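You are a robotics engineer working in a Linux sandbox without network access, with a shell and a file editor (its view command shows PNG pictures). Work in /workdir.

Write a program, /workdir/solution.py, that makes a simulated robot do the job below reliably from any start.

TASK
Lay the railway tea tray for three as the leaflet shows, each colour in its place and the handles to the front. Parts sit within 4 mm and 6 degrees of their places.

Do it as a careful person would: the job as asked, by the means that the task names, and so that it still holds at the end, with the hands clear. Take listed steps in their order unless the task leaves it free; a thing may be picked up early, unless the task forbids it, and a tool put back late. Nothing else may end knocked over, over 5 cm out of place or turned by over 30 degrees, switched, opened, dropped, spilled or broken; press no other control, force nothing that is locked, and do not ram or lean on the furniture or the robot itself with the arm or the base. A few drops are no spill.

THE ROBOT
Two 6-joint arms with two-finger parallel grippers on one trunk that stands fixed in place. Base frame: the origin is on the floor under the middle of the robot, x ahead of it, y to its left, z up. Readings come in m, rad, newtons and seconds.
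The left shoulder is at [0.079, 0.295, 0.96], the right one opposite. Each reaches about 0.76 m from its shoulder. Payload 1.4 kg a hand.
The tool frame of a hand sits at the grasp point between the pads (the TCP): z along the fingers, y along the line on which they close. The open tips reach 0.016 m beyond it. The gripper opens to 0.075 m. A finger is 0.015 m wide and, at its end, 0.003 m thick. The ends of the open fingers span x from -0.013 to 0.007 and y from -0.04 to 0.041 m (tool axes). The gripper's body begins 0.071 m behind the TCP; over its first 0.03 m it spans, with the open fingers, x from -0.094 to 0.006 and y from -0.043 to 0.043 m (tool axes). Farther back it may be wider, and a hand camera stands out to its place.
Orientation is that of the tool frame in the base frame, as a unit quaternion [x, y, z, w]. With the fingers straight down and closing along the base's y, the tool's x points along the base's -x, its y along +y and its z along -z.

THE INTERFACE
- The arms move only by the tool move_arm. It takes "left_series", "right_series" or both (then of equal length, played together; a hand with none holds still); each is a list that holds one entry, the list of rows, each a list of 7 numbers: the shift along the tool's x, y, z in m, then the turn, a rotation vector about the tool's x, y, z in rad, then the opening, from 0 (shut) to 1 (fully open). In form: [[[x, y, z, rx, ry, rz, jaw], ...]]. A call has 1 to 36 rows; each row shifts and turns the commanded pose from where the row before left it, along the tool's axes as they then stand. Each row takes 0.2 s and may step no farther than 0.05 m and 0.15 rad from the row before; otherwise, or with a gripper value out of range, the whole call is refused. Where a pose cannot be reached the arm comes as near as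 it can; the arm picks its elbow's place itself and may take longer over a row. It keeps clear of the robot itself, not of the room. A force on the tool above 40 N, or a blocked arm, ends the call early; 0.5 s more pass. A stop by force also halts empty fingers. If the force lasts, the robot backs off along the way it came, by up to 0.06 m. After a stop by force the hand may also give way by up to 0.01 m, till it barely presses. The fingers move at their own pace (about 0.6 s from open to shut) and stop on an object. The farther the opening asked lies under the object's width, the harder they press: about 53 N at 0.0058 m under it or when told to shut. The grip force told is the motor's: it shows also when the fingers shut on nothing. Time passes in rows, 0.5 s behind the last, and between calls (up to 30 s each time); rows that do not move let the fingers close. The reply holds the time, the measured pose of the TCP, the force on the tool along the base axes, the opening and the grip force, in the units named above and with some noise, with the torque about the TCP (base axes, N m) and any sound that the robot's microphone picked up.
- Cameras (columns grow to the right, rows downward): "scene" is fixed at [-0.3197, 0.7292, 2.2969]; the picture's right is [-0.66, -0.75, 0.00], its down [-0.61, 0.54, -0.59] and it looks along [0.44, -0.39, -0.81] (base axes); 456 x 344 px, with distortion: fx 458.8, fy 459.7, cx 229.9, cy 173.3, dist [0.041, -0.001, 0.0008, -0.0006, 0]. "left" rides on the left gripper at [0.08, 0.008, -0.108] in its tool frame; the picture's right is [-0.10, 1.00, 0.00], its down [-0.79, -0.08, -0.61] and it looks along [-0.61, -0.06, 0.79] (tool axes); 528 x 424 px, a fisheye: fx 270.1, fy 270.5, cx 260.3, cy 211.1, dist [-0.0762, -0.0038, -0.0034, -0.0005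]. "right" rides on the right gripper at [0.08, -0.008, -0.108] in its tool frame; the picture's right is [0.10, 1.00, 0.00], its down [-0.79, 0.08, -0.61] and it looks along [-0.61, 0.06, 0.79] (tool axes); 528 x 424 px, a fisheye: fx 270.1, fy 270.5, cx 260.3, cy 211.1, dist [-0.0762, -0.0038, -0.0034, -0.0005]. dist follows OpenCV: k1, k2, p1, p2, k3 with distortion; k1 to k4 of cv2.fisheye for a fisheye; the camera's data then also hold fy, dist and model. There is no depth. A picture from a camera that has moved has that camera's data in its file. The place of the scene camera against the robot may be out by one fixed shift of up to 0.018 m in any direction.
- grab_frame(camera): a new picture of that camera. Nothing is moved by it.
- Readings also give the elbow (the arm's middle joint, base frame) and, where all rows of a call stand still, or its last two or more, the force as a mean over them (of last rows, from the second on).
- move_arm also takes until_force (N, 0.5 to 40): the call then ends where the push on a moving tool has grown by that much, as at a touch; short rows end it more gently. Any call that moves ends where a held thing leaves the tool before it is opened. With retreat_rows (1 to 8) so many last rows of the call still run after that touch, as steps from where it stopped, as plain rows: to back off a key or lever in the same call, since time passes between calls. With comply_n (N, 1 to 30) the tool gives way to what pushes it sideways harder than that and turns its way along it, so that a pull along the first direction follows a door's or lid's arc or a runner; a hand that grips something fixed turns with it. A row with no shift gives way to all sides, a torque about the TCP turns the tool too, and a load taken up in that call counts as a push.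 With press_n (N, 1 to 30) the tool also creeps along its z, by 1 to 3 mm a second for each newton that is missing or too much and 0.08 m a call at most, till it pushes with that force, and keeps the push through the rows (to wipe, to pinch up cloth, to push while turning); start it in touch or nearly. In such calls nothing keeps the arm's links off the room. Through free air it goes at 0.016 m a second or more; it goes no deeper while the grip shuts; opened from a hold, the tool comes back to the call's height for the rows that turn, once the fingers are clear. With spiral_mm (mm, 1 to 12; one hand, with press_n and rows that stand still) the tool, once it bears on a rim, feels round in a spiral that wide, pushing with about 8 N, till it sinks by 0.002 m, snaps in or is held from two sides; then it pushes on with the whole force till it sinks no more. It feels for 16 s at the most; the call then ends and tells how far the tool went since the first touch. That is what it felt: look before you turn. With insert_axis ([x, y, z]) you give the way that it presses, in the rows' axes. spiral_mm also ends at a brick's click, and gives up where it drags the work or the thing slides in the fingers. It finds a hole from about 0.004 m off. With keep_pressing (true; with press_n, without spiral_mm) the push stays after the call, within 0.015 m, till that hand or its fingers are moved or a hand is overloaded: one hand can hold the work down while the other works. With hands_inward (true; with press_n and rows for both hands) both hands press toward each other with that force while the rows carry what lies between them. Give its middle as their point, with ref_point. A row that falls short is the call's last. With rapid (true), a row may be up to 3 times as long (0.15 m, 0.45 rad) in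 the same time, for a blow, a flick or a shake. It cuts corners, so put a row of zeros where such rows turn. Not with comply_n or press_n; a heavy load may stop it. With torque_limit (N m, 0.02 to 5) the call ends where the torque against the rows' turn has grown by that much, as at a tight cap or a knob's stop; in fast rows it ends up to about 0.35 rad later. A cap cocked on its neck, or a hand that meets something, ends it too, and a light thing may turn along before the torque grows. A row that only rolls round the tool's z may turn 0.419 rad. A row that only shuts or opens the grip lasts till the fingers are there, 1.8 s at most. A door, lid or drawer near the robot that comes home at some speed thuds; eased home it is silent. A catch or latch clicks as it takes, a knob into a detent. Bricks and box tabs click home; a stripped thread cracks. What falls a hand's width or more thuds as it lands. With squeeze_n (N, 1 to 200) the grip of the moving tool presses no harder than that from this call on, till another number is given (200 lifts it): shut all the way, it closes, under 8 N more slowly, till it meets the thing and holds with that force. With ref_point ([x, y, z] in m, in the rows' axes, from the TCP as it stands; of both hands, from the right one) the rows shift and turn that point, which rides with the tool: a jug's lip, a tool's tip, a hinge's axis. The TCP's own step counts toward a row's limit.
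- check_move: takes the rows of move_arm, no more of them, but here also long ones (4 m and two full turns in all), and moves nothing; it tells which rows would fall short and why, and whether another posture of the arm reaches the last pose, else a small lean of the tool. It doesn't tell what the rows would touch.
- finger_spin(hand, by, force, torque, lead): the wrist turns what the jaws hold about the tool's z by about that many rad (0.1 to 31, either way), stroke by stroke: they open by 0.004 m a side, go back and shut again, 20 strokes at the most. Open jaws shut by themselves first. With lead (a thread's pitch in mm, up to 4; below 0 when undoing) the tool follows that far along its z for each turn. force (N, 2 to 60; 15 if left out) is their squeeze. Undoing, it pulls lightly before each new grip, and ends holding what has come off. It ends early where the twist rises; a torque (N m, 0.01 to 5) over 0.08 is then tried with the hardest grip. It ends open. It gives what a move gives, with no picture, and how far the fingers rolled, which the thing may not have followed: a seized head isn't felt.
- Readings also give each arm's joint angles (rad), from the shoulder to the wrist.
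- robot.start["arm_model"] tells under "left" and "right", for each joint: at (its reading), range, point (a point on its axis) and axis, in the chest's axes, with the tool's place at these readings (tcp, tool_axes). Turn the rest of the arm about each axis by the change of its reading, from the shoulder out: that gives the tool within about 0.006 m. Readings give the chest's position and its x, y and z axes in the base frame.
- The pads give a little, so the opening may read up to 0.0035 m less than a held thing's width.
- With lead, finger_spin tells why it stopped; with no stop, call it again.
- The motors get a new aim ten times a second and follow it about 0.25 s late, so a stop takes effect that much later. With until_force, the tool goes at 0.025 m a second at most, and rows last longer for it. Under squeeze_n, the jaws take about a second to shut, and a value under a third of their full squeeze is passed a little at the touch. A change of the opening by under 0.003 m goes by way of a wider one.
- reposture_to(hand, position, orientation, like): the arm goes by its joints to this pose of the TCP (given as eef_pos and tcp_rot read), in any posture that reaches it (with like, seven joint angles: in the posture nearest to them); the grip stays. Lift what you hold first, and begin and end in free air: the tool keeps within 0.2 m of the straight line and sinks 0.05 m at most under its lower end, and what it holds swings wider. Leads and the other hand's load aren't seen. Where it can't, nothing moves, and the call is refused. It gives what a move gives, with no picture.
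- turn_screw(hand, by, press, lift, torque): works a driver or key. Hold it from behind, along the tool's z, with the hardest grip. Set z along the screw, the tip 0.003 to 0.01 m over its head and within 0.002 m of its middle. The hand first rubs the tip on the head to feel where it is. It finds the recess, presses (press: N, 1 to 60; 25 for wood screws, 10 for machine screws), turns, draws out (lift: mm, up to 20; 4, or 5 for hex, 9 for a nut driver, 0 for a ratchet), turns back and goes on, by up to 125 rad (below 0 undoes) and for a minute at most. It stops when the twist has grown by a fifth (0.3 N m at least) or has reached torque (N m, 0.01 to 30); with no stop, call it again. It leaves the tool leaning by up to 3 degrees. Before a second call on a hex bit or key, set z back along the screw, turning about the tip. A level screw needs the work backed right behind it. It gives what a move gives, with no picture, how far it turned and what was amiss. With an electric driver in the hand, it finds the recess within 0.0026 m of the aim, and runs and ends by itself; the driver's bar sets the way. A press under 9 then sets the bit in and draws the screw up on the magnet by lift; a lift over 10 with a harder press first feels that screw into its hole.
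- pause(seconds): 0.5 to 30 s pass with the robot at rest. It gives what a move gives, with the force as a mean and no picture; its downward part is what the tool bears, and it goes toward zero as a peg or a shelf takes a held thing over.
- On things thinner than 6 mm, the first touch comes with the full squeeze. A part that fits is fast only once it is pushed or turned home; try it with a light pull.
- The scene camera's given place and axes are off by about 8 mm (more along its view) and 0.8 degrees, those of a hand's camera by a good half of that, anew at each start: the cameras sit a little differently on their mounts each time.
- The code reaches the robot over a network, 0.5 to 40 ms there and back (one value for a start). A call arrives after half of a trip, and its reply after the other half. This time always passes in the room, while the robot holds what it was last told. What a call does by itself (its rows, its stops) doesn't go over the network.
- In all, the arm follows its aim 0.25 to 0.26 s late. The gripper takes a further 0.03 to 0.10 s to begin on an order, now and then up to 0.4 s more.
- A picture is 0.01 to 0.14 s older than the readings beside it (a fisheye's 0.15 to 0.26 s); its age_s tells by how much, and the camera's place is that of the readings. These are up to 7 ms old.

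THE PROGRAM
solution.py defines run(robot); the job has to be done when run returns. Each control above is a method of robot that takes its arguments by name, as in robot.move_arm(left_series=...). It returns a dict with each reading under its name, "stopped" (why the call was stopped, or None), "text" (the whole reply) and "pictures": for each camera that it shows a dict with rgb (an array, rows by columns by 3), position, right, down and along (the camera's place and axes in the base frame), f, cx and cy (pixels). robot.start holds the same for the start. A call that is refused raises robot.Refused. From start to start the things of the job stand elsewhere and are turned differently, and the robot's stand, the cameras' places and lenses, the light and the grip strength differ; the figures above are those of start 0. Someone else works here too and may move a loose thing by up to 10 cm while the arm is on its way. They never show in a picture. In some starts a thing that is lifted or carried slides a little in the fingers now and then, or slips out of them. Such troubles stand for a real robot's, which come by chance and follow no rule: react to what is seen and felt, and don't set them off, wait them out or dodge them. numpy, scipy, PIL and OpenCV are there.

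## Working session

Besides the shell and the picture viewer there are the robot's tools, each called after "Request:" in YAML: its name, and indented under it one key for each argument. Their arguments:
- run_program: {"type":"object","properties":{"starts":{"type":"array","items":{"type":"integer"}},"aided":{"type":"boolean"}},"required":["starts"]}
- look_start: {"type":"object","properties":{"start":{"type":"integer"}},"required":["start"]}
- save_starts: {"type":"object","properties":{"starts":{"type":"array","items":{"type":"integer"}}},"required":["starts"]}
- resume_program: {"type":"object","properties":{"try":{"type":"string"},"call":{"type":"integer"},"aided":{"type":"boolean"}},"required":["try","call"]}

Start 0 reads:
time_s: 0.0
left_eef_pos: [0.3313, 0.2158, 0.9594]
left_tcp_rot: [0.001, 1.0, 0.0, 0.002]
left_wrist_force: [0.0, 0.4, -0.5]
left_wrist_torque: [0.05, -0.01, 0.03]
left_opening: 0.0753
left_gripper_force: 0.0
left_joint angles: [0.262, 0.206, 0.0, 1.677, 1.255, 1.573, 0.262]
left_elbow: [0.1324, 0.2806, 1.218]
right_eef_pos: [0.2773, -0.4464, 0.9585]
right_tcp_rot: [0.004, 1.0, -0.004, -0.001]
right_wrist_force: [-0.7, 0.2, 0.1]
right_wrist_torque: [0.0, 0.02, -0.02]
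right_opening: 0.0751
right_gripper_force: 0.1
right_joint angles: [-0.508, 0.106, 0.0, 1.799, 1.234, 1.578, -0.501]
right_elbow: [0.1041, -0.3233, 1.2265]
chest position: [0.0002, 0.0002, 0.96]
chest axes: [[1.0, 0.0, 0.0], [0.0, 1.0, 0.0], [0.0, 0.0, 1.0]]
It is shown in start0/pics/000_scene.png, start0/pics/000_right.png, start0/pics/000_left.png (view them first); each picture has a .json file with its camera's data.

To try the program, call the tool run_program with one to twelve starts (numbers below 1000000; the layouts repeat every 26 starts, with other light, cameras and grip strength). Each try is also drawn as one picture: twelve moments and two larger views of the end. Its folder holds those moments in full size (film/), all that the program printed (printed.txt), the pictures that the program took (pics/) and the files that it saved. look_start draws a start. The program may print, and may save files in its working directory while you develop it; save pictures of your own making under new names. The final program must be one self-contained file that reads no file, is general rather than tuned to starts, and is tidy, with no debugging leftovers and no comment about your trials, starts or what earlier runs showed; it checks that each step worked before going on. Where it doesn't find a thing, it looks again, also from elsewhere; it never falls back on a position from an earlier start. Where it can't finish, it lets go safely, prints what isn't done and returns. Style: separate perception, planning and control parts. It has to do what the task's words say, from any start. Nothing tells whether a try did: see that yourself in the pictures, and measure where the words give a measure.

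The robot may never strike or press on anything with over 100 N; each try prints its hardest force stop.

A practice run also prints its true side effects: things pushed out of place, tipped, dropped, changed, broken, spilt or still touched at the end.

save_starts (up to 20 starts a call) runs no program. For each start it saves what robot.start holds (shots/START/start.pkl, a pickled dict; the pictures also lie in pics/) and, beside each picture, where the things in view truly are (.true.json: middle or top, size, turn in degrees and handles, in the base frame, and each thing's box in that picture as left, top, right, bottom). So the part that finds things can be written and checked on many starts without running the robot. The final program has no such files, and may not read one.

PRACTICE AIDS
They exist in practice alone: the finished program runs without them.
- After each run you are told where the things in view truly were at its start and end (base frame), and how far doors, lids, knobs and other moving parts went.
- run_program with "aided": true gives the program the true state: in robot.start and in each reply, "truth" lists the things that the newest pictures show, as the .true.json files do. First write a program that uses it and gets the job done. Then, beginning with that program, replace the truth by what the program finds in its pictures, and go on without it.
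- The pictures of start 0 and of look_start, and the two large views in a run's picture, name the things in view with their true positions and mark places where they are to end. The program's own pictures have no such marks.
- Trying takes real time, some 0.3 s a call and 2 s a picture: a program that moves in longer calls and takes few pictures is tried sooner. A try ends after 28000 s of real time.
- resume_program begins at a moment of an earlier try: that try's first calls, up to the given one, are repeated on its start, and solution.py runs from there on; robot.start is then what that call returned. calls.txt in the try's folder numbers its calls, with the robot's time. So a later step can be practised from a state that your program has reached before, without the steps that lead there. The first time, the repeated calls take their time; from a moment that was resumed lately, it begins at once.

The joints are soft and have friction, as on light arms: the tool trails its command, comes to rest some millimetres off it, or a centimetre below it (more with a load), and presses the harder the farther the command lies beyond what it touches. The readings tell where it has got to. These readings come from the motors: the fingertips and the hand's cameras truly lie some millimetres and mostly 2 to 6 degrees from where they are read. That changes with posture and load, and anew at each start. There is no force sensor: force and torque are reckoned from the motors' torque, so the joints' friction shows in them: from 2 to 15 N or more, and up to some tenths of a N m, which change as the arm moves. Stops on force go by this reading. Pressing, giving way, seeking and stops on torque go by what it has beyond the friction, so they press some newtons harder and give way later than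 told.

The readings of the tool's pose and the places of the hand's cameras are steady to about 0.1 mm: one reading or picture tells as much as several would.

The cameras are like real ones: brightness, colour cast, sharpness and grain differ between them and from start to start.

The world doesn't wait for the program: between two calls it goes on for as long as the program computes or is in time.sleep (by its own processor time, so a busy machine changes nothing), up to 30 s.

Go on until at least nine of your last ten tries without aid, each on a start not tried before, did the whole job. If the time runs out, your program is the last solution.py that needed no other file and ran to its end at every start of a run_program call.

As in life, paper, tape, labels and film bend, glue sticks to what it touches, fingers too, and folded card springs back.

```bash
cd /workdir; ls -laR . | head -50; cat start0/pics/*.json; nproc; free -g
```

```text
.:
total 16
drwxr-xr-x  4 agent agent 4096 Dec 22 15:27 .
drwxr-xr-x 22 root  root  4096 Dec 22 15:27 ..
drwxr-xr-x  2 agent agent 4096 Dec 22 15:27 pics
drwxr-xr-x  3 agent agent 4096 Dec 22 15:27 start0

./pics:
total 8
drwxr-xr-x 2 agent agent 4096 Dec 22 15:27 .
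drwxr-xr-x 4 agent agent 4096 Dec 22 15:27 ..

./start0:
total 12
drwxr-xr-x 3 agent agent 4096 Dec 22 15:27 .
drwxr-xr-x 4 agent agent 4096 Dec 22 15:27 ..
drwxr-xr-x 2 agent agent 4096 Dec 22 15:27 pics

./start0/pics:
total 776
drwxr-xr-x 2 agent agent   4096 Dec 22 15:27 .
drwxr-xr-x 3 agent agent   4096 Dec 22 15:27 ..
-rw-r--r-- 1 agent agent    279 Jan  1  1970 000_left.json
-rw-r--r-- 1 agent agent 282724 Jan  1  1970 000_left.png
-rw-r--r-- 1 agent agent    277 Jan  1  1970 000_right.json
-rw-r--r-- 1 agent agent 264845 Jan  1  1970 000_right.png
-rw-r--r-- 1 agent agent    276 Jan  1  1970 000_scene.json
-rw-r--r-- 1 agent agent 217209 Jan  1  1970 000_scene.png
{"position": [0.2507, 0.2242, 1.0674], "right": [0.0988, 0.9951, -0.0013], "down": [0.7845, -0.0771, 0.6153], "along": [0.6122, -0.0618, -0.7883], "f": 270.1, "cx": 260.3, "cy": 211.1, "fy": 270.5, "dist": [-0.0762, -0.0038, -0.0034, -0.0005], "model": "fisheye", "age_s": 0.187}{"position": [0.1973, -0.4531, 1.0665], "right": [-0.091, 0.9958, -0.009], "down": [0.7882, 0.0775, 0.6105], "along": [0.6087, 0.0484, -0.7919], "f": 270.1, "cx": 260.3, "cy": 211.1, "fy": 270.5, "dist": [-0.0762, -0.0038, -0.0034, -0.0005], "model": "fisheye", "age_s": 0.224}{"position": [-0.3197, 0.7292, 2.2969], "right": [-0.6641, -0.7477, 0.0], "down": [-0.6053, 0.5376, -0.587], "along": [0.4389, -0.3898, -0.8096], "f": 458.8, "cx": 229.9, "cy": 173.3, "fy": 459.7, "dist": [0.041, -0.001, 0.0008, -0.0006, 0], "model": "radial", "age_s": 0.028}2
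               total        used        free      shared  buff/cache   available
Mem:               3           0           3           0           0           3
Swap:              0           0           0
```

View /workdir/start0/pics/000_scene.png

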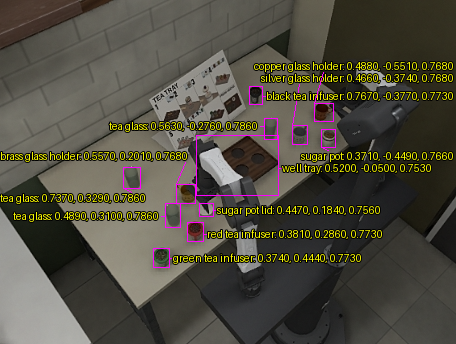

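View /workdir/start0/pics/000_left.png

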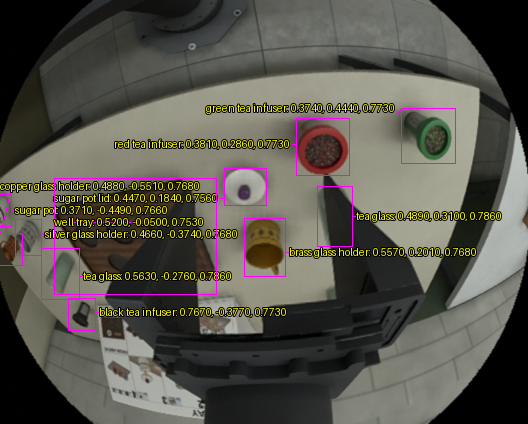

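View /workdir/start0/pics/000_right.png

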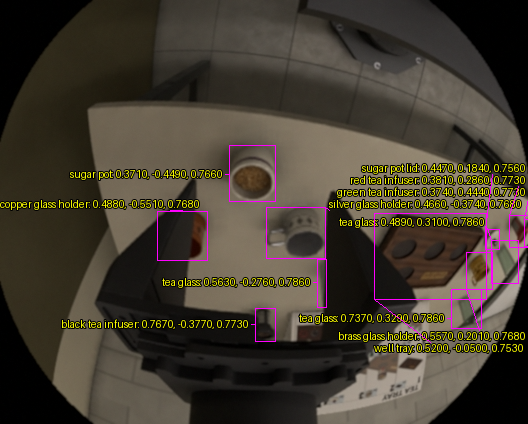

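Request:
save_starts:
  starts: [0,1,2,3,4,5,6,7,8,9,10,11,12]

```text
shots/0: start.pkl, pics/000_scene.true.json, pics/000_right.true.json, pics/000_left.true.json
shots/1: start.pkl, pics/000_scene.true.json, pics/000_right.true.json, pics/000_left.true.json
shots/2: start.pkl, pics/000_scene.true.json, pics/000_right.true.json, pics/000_left.true.json
shots/3: start.pkl, pics/000_scene.true.json, pics/000_right.true.json, pics/000_left.true.json
shots/4: start.pkl, pics/000_scene.true.json, pics/000_right.true.json, pics/000_left.true.json
shots/5: start.pkl, pics/000_scene.true.json, pics/000_right.true.json, pics/000_left.true.json
shots/6: start.pkl, pics/000_scene.true.json, pics/000_right.true.json, pics/000_left.true.json
shots/7: start.pkl, pics/000_scene.true.json, pics/000_right.true.json, pics/000_left.true.json
shots/8: start.pkl, pics/000_scene.true.json, pics/000_right.true.json, pics/000_left.true.json
shots/9: start.pkl, pics/000_scene.true.json, pics/000_right.true.json, pics/000_left.true.json
shots/10: start.pkl, pics/000_scene.true.json, pics/000_right.true.json, pics/000_left.true.json
shots/11: start.pkl, pics/000_scene.true.json, pics/000_right.true.json, pics/000_left.true.json
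shots/12: start.pkl, pics/000_scene.true.json, pics/000_right.true.json, pics/000_left.true.json
```

Request:
look_start:
  start: 1

```text
time_s: 0.0
left_eef_pos: [0.3307, 0.2186, 0.9923]
left_tcp_rot: [0.001, 1.0, 0.003, 0.004]
left_wrist_force: [1.2, -0.1, -0.3]
left_wrist_torque: [0.02, 0.0, -0.01]
left_opening: 0.0751
left_gripper_force: 0.0
left_joint angles: [0.258, 0.197, 0.0, 1.557, 1.381, 1.578, 0.255]
left_elbow: [0.129, 0.2814, 1.2165]
right_eef_pos: [0.2864, -0.429, 0.9581]
right_tcp_rot: [0.002, 1.0, -0.006, -0.006]
right_wrist_force: [-0.3, 0.9, 0.0]
right_wrist_torque: [0.0, -0.01, -0.03]
right_opening: 0.0752
right_gripper_force: 0.0
right_joint angles: [-0.438, 0.113, 0.0, 1.794, 1.239, 1.587, -0.435]
right_elbow: [0.1026, -0.3204, 1.221]
chest position: [0.0002, 0.0001, 0.9599]
chest axes: [[1.0, 0.0004, 0.0], [-0.0004, 1.0, 0.0], [0.0, 0.0, 1.0]]
pictures: runs/002_start1/pics/000_scene.png, runs/002_start1/pics/000_right.png, runs/002_start1/pics/000_left.png
```

```bash
cd /workdir; ls -R shots/0; cat shots/0/pics/000_scene.true.json; echo; python3 -c "
import pickle
d=pickle.load(open('shots/0/start.pkl','rb'))
for k,v in d.items():
    if k=='pictures':
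        for c,p in v.items():
            print(c,{a:(b if a!='rgb' else (b.shape,b.dtype)) for a,b in p.items()})
    else: print(k,':',v)
"; python3 -V; pip list 2>/dev/null
```

```text
shots/0:
pics
start.pkl

shots/0/pics:
000_left.json
000_left.png
000_left.true.json
000_right.json
000_right.png
000_right.true.json
000_scene.json
000_scene.png
000_scene.true.json
{"time_s": 0.0, "things": [{"name": "silver glass holder", "centre": [0.466, -0.374, 0.768], "size": [0.059, 0.088, 0.056], "yaw": 10.0, "tilt": 0, "foot_top_z": [0.74, 0.796], "box": [292, 125, 307, 144]}, {"name": "tea glass", "centre": [0.489, 0.31, 0.786], "size": [0.056, 0.056, 0.092], "yaw": 151.0, "tilt": 0, "foot_top_z": [0.74, 0.832], "box": [165, 203, 180, 227]}, {"name": "green tea infuser", "centre": [0.374, 0.444, 0.773], "size": [0.058, 0.058, 0.067], "yaw": 43.0, "tilt": 0, "foot_top_z": [0.74, 0.807], "box": [153, 248, 169, 267]}, {"name": "brass glass holder", "centre": [0.557, 0.201, 0.768], "size": [0.059, 0.088, 0.056], "yaw": 105.0, "tilt": 0, "foot_top_z": [0.74, 0.796], "box": [176, 184, 195, 203]}, {"name": "tea glass", "centre": [0.737, 0.329, 0.786], "size": [0.056, 0.056, 0.092], "yaw": -122.0, "tilt": 0, "foot_top_z": [0.74, 0.832], "box": [123, 167, 140, 188]}, {"name": "black tea infuser", "centre": [0.767, -0.377, 0.773], "size": [0.058, 0.058, 0.067], "yaw": 122.0, "tilt": 0, "foot_top_z": [0.74, 0.807], "box": [249, 86, 262, 104]}, {"name": "copper glass holder", "centre": [0.488, -0.551, 0.768], "size": [0.059, 0.088, 0.056], "yaw": -34.0, "tilt": 0, "foot_top_z": [0.74, 0.796], "box": [314, 103, 333, 121]}, {"name": "tea glass", "centre": [0.563, -0.276, 0.786], "size": [0.056, 0.056, 0.092], "yaw": -136.0, "tilt": 0, "foot_top_z": [0.74, 0.832], "box": [264, 118, 277, 139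]}, {"name": "red tea infuser", "centre": [0.381, 0.286, 0.773], "size": [0.058, 0.058, 0.067], "yaw": 5.0, "tilt": 0, "foot_top_z": [0.74, 0.807], "box": [187, 222, 203, 241]}, {"name": "sugar pot", "centre": [0.371, -0.449, 0.766], "size": [0.056, 0.056, 0.052], "yaw": -17.0, "tilt": 0, "foot_top_z": [0.74, 0.792], "box": [321, 129, 335, 147]}, {"name": "sugar pot lid", "centre": [0.447, 0.184, 0.756], "size": [0.059, 0.059, 0.033], "yaw": 64.0, "tilt": 0, "foot_top_z": [0.74, 0.773], "box": [199, 203, 213, 216]}, {"name": "well tray", "centre": [0.52, -0.05, 0.753], "size": [0.29, 0.196, 0.026], "yaw": -90.0, "tilt": 0, "foot_top_z": [0.74, 0.766], "box": [196, 135, 278, 195]}]}
stopped : None
text : time_s: 0.0
left_eef_pos: [0.3313, 0.2158, 0.9594]
left_tcp_rot: [0.001, 1.0, 0.0, 0.002]
left_wrist_force: [0.0, 0.4, -0.5]
left_wrist_torque: [0.05, -0.01, 0.03]
left_opening: 0.0753
left_gripper_force: 0.0
left_joint angles: [0.262, 0.206, 0.0, 1.677, 1.255, 1.573, 0.262]
left_elbow: [0.1324, 0.2806, 1.218]
right_eef_pos: [0.2773, -0.4464, 0.9585]
right_tcp_rot: [0.004, 1.0, -0.004, -0.001]
right_wrist_force: [-0.7, 0.2, 0.1]
right_wrist_torque: [0.0, 0.02, -0.02]
right_opening: 0.0751
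right_gripper_force: 0.1
right_joint angles: [-0.508, 0.106, 0.0, 1.799, 1.234, 1.578, -0.501]
right_elbow: [0.1041, -0.3233, 1.2265]
chest position: [0.0002, 0.0002, 0.96]
chest axes: [[1.0, 0.0, 0.0], [0.0, 1.0, 0.0], [0.0, 0.0, 1.0]]
time_s : 0.0
left_eef_pos : [0.3313, 0.2158, 0.9594]
left_tcp_rot : [0.001, 1.0, 0.0, 0.002]
left_wrist_force : [0.0, 0.4, -0.5]
left_wrist_torque : [0.05, -0.01, 0.03]
left_opening : 0.0753
left_gripper_force : 0.0
left_joint angles : [0.262, 0.206, 0.0, 1.677, 1.255, 1.573, 0.262]
left_elbow : [0.1324, 0.2806, 1.218]
right_eef_pos : [0.2773, -0.4464, 0.9585]
right_tcp_rot : [0.004, 1.0, -0.004, -0.001]
right_wrist_force : [-0.7, 0.2, 0.1]
right_wrist_torque : [0.0, 0.02, -0.02]
right_opening : 0.0751
right_gripper_force : 0.1
right_joint angles : [-0.508, 0.106, 0.0, 1.799, 1.234, 1.578, -0.501]
right_elbow : [0.1041, -0.3233, 1.2265]
chest position : [0.0002, 0.0002, 0.96]
chest axes : [[1.0, 0.0, 0.0], [0.0, 1.0, 0.0], [0.0, 0.0, 1.0]]
scene {'position': array([-0.3197,  0.7292,  2.2969]), 'right': array([-0.6641, -0.7477,  0.    ]), 'down': array([-0.6053,  0.5376, -0.587 ]), 'along': array([ 0.4389, -0.3898, -0.8096]), 'f': 458.8, 'cx': 229.9, 'cy': 173.3, 'fy': 459.7, 'dist': array([ 0.041 , -0.001 ,  0.0008, -0.0006,  0.    ]), 'model': 'radial', 'age_s': 0.028, 'rgb': ((344, 456, 3), dtype('uint8'))}
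right {'position': array([ 0.1973, -0.4531,  1.0665]), 'right': array([-0.091 ,  0.9958, -0.009 ]), 'down': array([0.7882, 0.0775, 0.6105]), 'along': array([ 0.6087,  0.0484, -0.7919]), 'f': 270.1, 'cx': 260.3, 'cy': 211.1, 'fy': 270.5, 'dist': array([-0.0762, -0.0038, -0.0034, -0.0005]), 'model': 'fisheye', 'age_s': 0.224, 'rgb': ((424, 528, 3), dtype('uint8'))}
left {'position': array([0.2507, 0.2242, 1.0674]), 'right': array([ 0.0988,  0.9951, -0.0013]), 'down': array([ 0.7845, -0.0771,  0.6153]), 'along': array([ 0.6122, -0.0618, -0.7883]), 'f': 270.1, 'cx': 260.3, 'cy': 211.1, 'fy': 270.5, 'dist': array([-0.0762, -0.0038, -0.0034, -0.0005]), 'model': 'fisheye', 'age_s': 0.187, 'rgb': ((424, 528, 3), dtype('uint8'))}
arm_model : {'left': {'at': [0.26232, 0.20665, 0.0, 1.67761, 1.25454, 1.57202, 0.26128], 'range': [[-2.58309, 3.01942], [-1.53589, 2.05949], [0.0, 0.0], [0.03491, 3.05433], [-1.53589, 1.53589], [0.03491, 3.10669], [-2.05949, 2.05949]], 'point': [[0.06, 0.3, -0.0409], [0.0793, 0.2948, 0.0], [0.0793, 0.2948, 0.0], [0.1316, 0.2807, 0.2584], [0.3746, 0.2155, 0.2399], [0.4129, 0.2052, 0.166], [0.3749, 0.2155, 0.1306]], 'axis': [[0.0, 0.0, -1.0], [0.2593, 0.9658, 0.0], [0.0, 0.0, 0.0], [0.2593, 0.9658, 0.0], [0.2593, 0.9658, 0.0], [0.9658, -0.2593, 0.0028], [-0.003, -0.0005, 1.0]], 'slides': [False, False, False, False, False, False, False], 'tcp': [0.3313, 0.2156, -0.0005], 'tool_axes': [[-1.0, 0.001, -0.003], [0.001, 1.0, 0.0005], [0.003, 0.0005, -1.0]]}, 'right': {'at': [-0.50702, 0.10612, 0.0, 1.79926, 1.23465, 1.57813, -0.50091], 'range': [[-2.58309, 3.01942], [-1.53589, 2.05949], [0.0, 0.0], [0.03491, 3.05433], [-1.53589, 1.53589], [0.03491, 3.10669], [-2.05949, 2.05949]], 'point': [[0.06, -0.3, -0.0409], [0.0775, -0.3097, 0.0], [0.0775, -0.3097, 0.0], [0.1019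, -0.3233, 0.2625], [0.3214, -0.4452, 0.2387], [0.3561, -0.4645, 0.1648], [0.3215, -0.4455, 0.1294]], 'axis': [[0.0, 0.0, 1.0], [0.4856, 0.8742, 0.0], [0.0, 0.0, 0.0], [0.4856, 0.8742, 0.0], [0.4856, 0.8742, 0.0], [-0.8742, 0.4856, -0.0016], [-0.0021, -0.0071, -1.0]], 'slides': [False, False, False, False, False, False, False], 'tcp': [0.2772, -0.4462, -0.0015], 'tool_axes': [[-1.0, 0.0062, 0.0021], [0.0062, 1.0, -0.0072], [-0.0021, -0.0071, -1.0]]}}
Python 3.13.15
```

View /workdir/runs/002_start1/pics/000_scene.png

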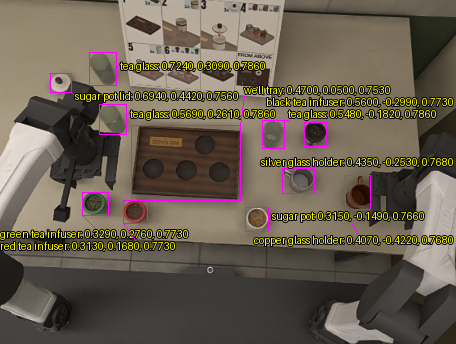

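Request:
save_starts:
  starts: [13,14,15,16,17,18,19,20,21,22,23,24,25]

```text
shots/13: start.pkl, pics/000_scene.true.json, pics/000_right.true.json, pics/000_left.true.json
shots/14: start.pkl, pics/000_scene.true.json, pics/000_right.true.json, pics/000_left.true.json
shots/15: start.pkl, pics/000_scene.true.json, pics/000_right.true.json, pics/000_left.true.json
shots/16: start.pkl, pics/000_scene.true.json, pics/000_right.true.json, pics/000_left.true.json
shots/17: start.pkl, pics/000_scene.true.json, pics/000_right.true.json, pics/000_left.true.json
shots/18: start.pkl, pics/000_scene.true.json, pics/000_right.true.json, pics/000_left.true.json
shots/19: start.pkl, pics/000_scene.true.json, pics/000_right.true.json, pics/000_left.true.json
shots/20: start.pkl, pics/000_scene.true.json, pics/000_right.true.json, pics/000_left.true.json
shots/21: start.pkl, pics/000_scene.true.json, pics/000_right.true.json, pics/000_left.true.json
shots/22: start.pkl, pics/000_scene.true.json, pics/000_right.true.json, pics/000_left.true.json
shots/23: start.pkl, pics/000_scene.true.json, pics/000_right.true.json, pics/000_left.true.json
shots/24: start.pkl, pics/000_scene.true.json, pics/000_right.true.json, pics/000_left.true.json
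shots/25: start.pkl, pics/000_scene.true.json, pics/000_right.true.json, pics/000_left.true.json
```

```bash
cd /workdir; mkdir -p dev view; cat > dev/mont.py <<'E'
import pickle,cv2,numpy as np,json
ims=[]
for s in range(26):
    d=pickle.load(open(f'shots/{s}/start.pkl','rb'))
    p=d['pictures']['scene']
    im=p['rgb'][:,:,::-1].copy()
    print(s,im.shape,p['position'],p['along'],p['f'],p['model'],d['pictures']['left']['rgb'].shape,d['pictures']['left']['f'],d['pictures']['left']['model'], d['chest position'], d['left_eef_pos'],d['right_eef_pos'])
    cv2.putText(im,str(s),(5,20),0,0.7,(0,255,255),2)
    ims.append(cv2.resize(im,(456,344)))
while len(ims)%9: ims.append(ims[0]*0)
for k in range(3):
    a=ims[k*9:k*9+9]
    cv2.imwrite(f'view/m{k}.png',np.vstack([np.hstack(a[i*3:i*3+3]) for i in range(3)]))
E
python3 dev/mont.py
```

```text
0 (344, 456, 3) [-0.3197  0.7292  2.2969] [ 0.4389 -0.3898 -0.8096] 458.8 radial (424, 528, 3) 270.1 fisheye [0.0002, 0.0002, 0.96] [0.3313, 0.2158, 0.9594] [0.2773, -0.4464, 0.9585]
1 (344, 456, 3) [ 0.1151 -0.071   1.8476] [ 0.279   0.0165 -0.9601] 406.8 radial (424, 528, 3) 270.1 fisheye [0.0002, 0.0001, 0.9599] [0.3307, 0.2186, 0.9923] [0.2864, -0.429, 0.9581]
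2 (344, 456, 3) [-0.0595  1.2302  2.1173] [ 0.2794 -0.638  -0.7176] 458.8 radial (424, 528, 3) 270.1 fisheye [-0.0001, -0.0001, 0.96] [0.3223, 0.3079, 0.96] [0.3, -0.4028, 0.9926]
3 (344, 456, 3) [0.187  0.7079 1.6809] [ 0.1975 -0.5301 -0.8246] 378.2 radial (424, 528, 3) 270.1 fisheye [-0.0001, 0.0001, 0.9599] [0.3491, 0.3181, 0.9597] [0.3119, -0.369, 0.9573]
4 (344, 456, 3) [ 0.0317 -0.0092  1.4625] [ 0.4712 -0.0553 -0.8803] 174.9 radial (424, 528, 3) 270.1 fisheye [0.0, -0.0001, 0.9599] [0.3412, 0.1961, 0.9634] [0.3221, -0.0927, 0.9605]
5 (344, 456, 3) [ 0.134  -0.4978  1.6707] [ 0.3203  0.4601 -0.8281] 361.2 radial (424, 528, 3) 270.1 fisheye [-0.0001, -0.0002, 0.96] [0.2883, 0.271, 0.9924] [0.2985, -0.4092, 0.9953]
6 (344, 456, 3) [-0.3512  1.0248  2.1138] [ 0.46   -0.5328 -0.7103] 458.8 radial (424, 528, 3) 270.1 fisheye [-0.0001, 0.0, 0.96] [0.3159, 0.2723, 0.9858] [0.3031, -0.3923, 0.9567]
7 (344, 456, 3) [0.0309 1.0738 1.7366] [ 0.2645 -0.7142 -0.648 ] 458.8 radial (424, 528, 3) 270.1 fisheye [0.0002, 0.0, 0.9601] [0.3204, 0.227, 1.0075] [0.3012, -0.3964, 0.9574]
8 (344, 456, 3) [-0.1289  0.5932  1.9647] [ 0.4113 -0.3869 -0.8253] 458.8 radial (424, 528, 3) 270.1 fisheye [-0.0001, 0.0, 0.9599] [0.3021, 0.3269, 0.9821] [0.3046, -0.3889, 0.9577]
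9 (344, 456, 3) [-0.307  -0.5937  1.8068] [ 0.5255  0.4593 -0.7162] 458.8 radial (424, 528, 3) 270.1 fisheye [0.0, 0.0, 0.9599] [0.2148, 0.5126, 0.9825] [0.297, -0.404, 0.9578]
10 (344, 456, 3) [-0.4988  1.6757  1.9634] [ 0.456  -0.7294 -0.51  ] 458.8 radial (424, 528, 3) 270.1 fisheye [0.0001, -0.0002, 0.96] [0.2783, 0.2785, 1.0068] [0.3004, -0.3962, 0.9571]
11 (344, 456, 3) [-0.0302 -0.5094  1.6159] [ 0.4698  0.4172 -0.778 ] 383.8 radial (424, 528, 3) 270.1 fisheye [0.0001, 0.0, 0.9601] [0.3441, 0.191, 0.96] [0.283, -0.4344, 1.0159]
12 (344, 456, 3) [-0.0531  0.7203  1.9155] [ 0.3243 -0.4931 -0.8073] 458.8 radial (424, 528, 3) 270.1 fisheye [-0.0001, 0.0, 0.96] [0.2894, 0.1696, 0.9994] [0.2907, -0.4189, 0.9567]
13 (344, 456, 3) [0.1117 0.2239 1.8045] [ 0.3241 -0.189  -0.9269] 349.8 radial (424, 528, 3) 270.1 fisheye [-0.0001, -0.0001, 0.9601] [0.2827, 0.1773, 1.0016] [0.2661, -0.0549, 0.9608]
14 (344, 456, 3) [0.3015 0.7833 1.974 ] [ 0.0934 -0.5296 -0.8431] 458.8 radial (424, 528, 3) 270.1 fisheye [-0.0, -0.0001, 0.9598] [0.3185, 0.2339, 0.9973] [0.2859, -0.4268, 0.958]
15 (344, 456, 3) [-0.2216  0.5627  1.9068] [ 0.4674 -0.4107 -0.7829] 458.8 radial (424, 528, 3) 270.1 fisheye [0.0001, -0.0001, 0.96] [0.3267, 0.2243, 0.9958] [0.2899, -0.4213, 0.9577]
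16 (344, 456, 3) [ 0.1554 -0.2603  1.9263] [ 0.1666  0.0591 -0.9843] 280.1 radial (424, 528, 3) 270.1 fisheye [0.0, 0.0, 0.96] [0.2726, 0.4525, 0.9576] [0.2541, -0.4769, 0.9585]
17 (344, 456, 3) [-0.1225  0.8964  2.2043] [ 0.302  -0.5257 -0.7953] 458.8 radial (424, 528, 3) 270.1 fisheye [0.0001, 0.0, 0.9599] [0.3593, 0.2324, 0.96] [0.2761, -0.4488, 0.9582]
18 (344, 456, 3) [ 0.1914 -0.0465  1.8675] [ 0.2009  0.0628 -0.9776] 308.4 radial (424, 528, 3) 270.1 fisheye [-0.0, 0.0, 0.9601] [0.2301, 0.5032, 1.0002] [0.2907, -0.423, 0.9935]
19 (344, 456, 3) [0.2677 0.6937 1.9579] [ 0.1376 -0.53   -0.8368] 405.3 radial (424, 528, 3) 270.1 fisheye [0.0001, -0.0002, 0.9599] [0.3036, 0.1376, 0.9878] [0.2617, -0.4657, 0.9577]
20 (344, 456, 3) [-0.6539  1.3136  2.2703] [ 0.4971 -0.5985 -0.6282] 458.8 radial (424, 528, 3) 270.1 fisheye [0.0001, 0.0, 0.9599] [0.3366, 0.209, 0.9603] [0.275, -0.442, 0.9578]
21 (344, 456, 3) [ 0.099  -0.6588  1.9739] [ 0.2608  0.4418 -0.8584] 458.8 radial (424, 528, 3) 270.1 fisheye [0.0001, 0.0001, 0.9601] [0.3525, 0.1797, 0.9606] [0.2772, -0.4443, 0.9797]
22 (344, 456, 3) [0.4926 0.6402 1.5492] [ 0.0389 -0.7346 -0.6774] 344.8 radial (424, 528, 3) 270.1 fisheye [0.0001, 0.0, 0.96] [0.2973, 0.4093, 0.9842] [0.2172, -0.5059, 1.0024]
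23 (344, 456, 3) [ 0.1343 -0.6844  1.6549] [ 0.3506  0.5979 -0.7209] 423.6 radial (424, 528, 3) 270.1 fisheye [-0.0, 0.0002, 0.9601] [0.3028, 0.2515, 1.0205] [0.2632, -0.069, 0.9813]
24 (344, 456, 3) [0.311  0.7507 1.5649] [ 0.1068 -0.6569 -0.7464] 293.3 radial (424, 528, 3) 270.1 fisheye [0.0001, -0.0, 0.96] [0.2276, 0.5031, 0.9866] [0.291, -0.42, 0.9575]
25 (344, 456, 3) [0.408  0.6007 1.6584] [ 0.0036 -0.6519 -0.7583] 375.3 radial (424, 528, 3) 270.1 fisheye [-0.0, 0.0001, 0.96] [0.2799, 0.4371, 1.0057] [0.2978, -0.5515, 0.9606]
```

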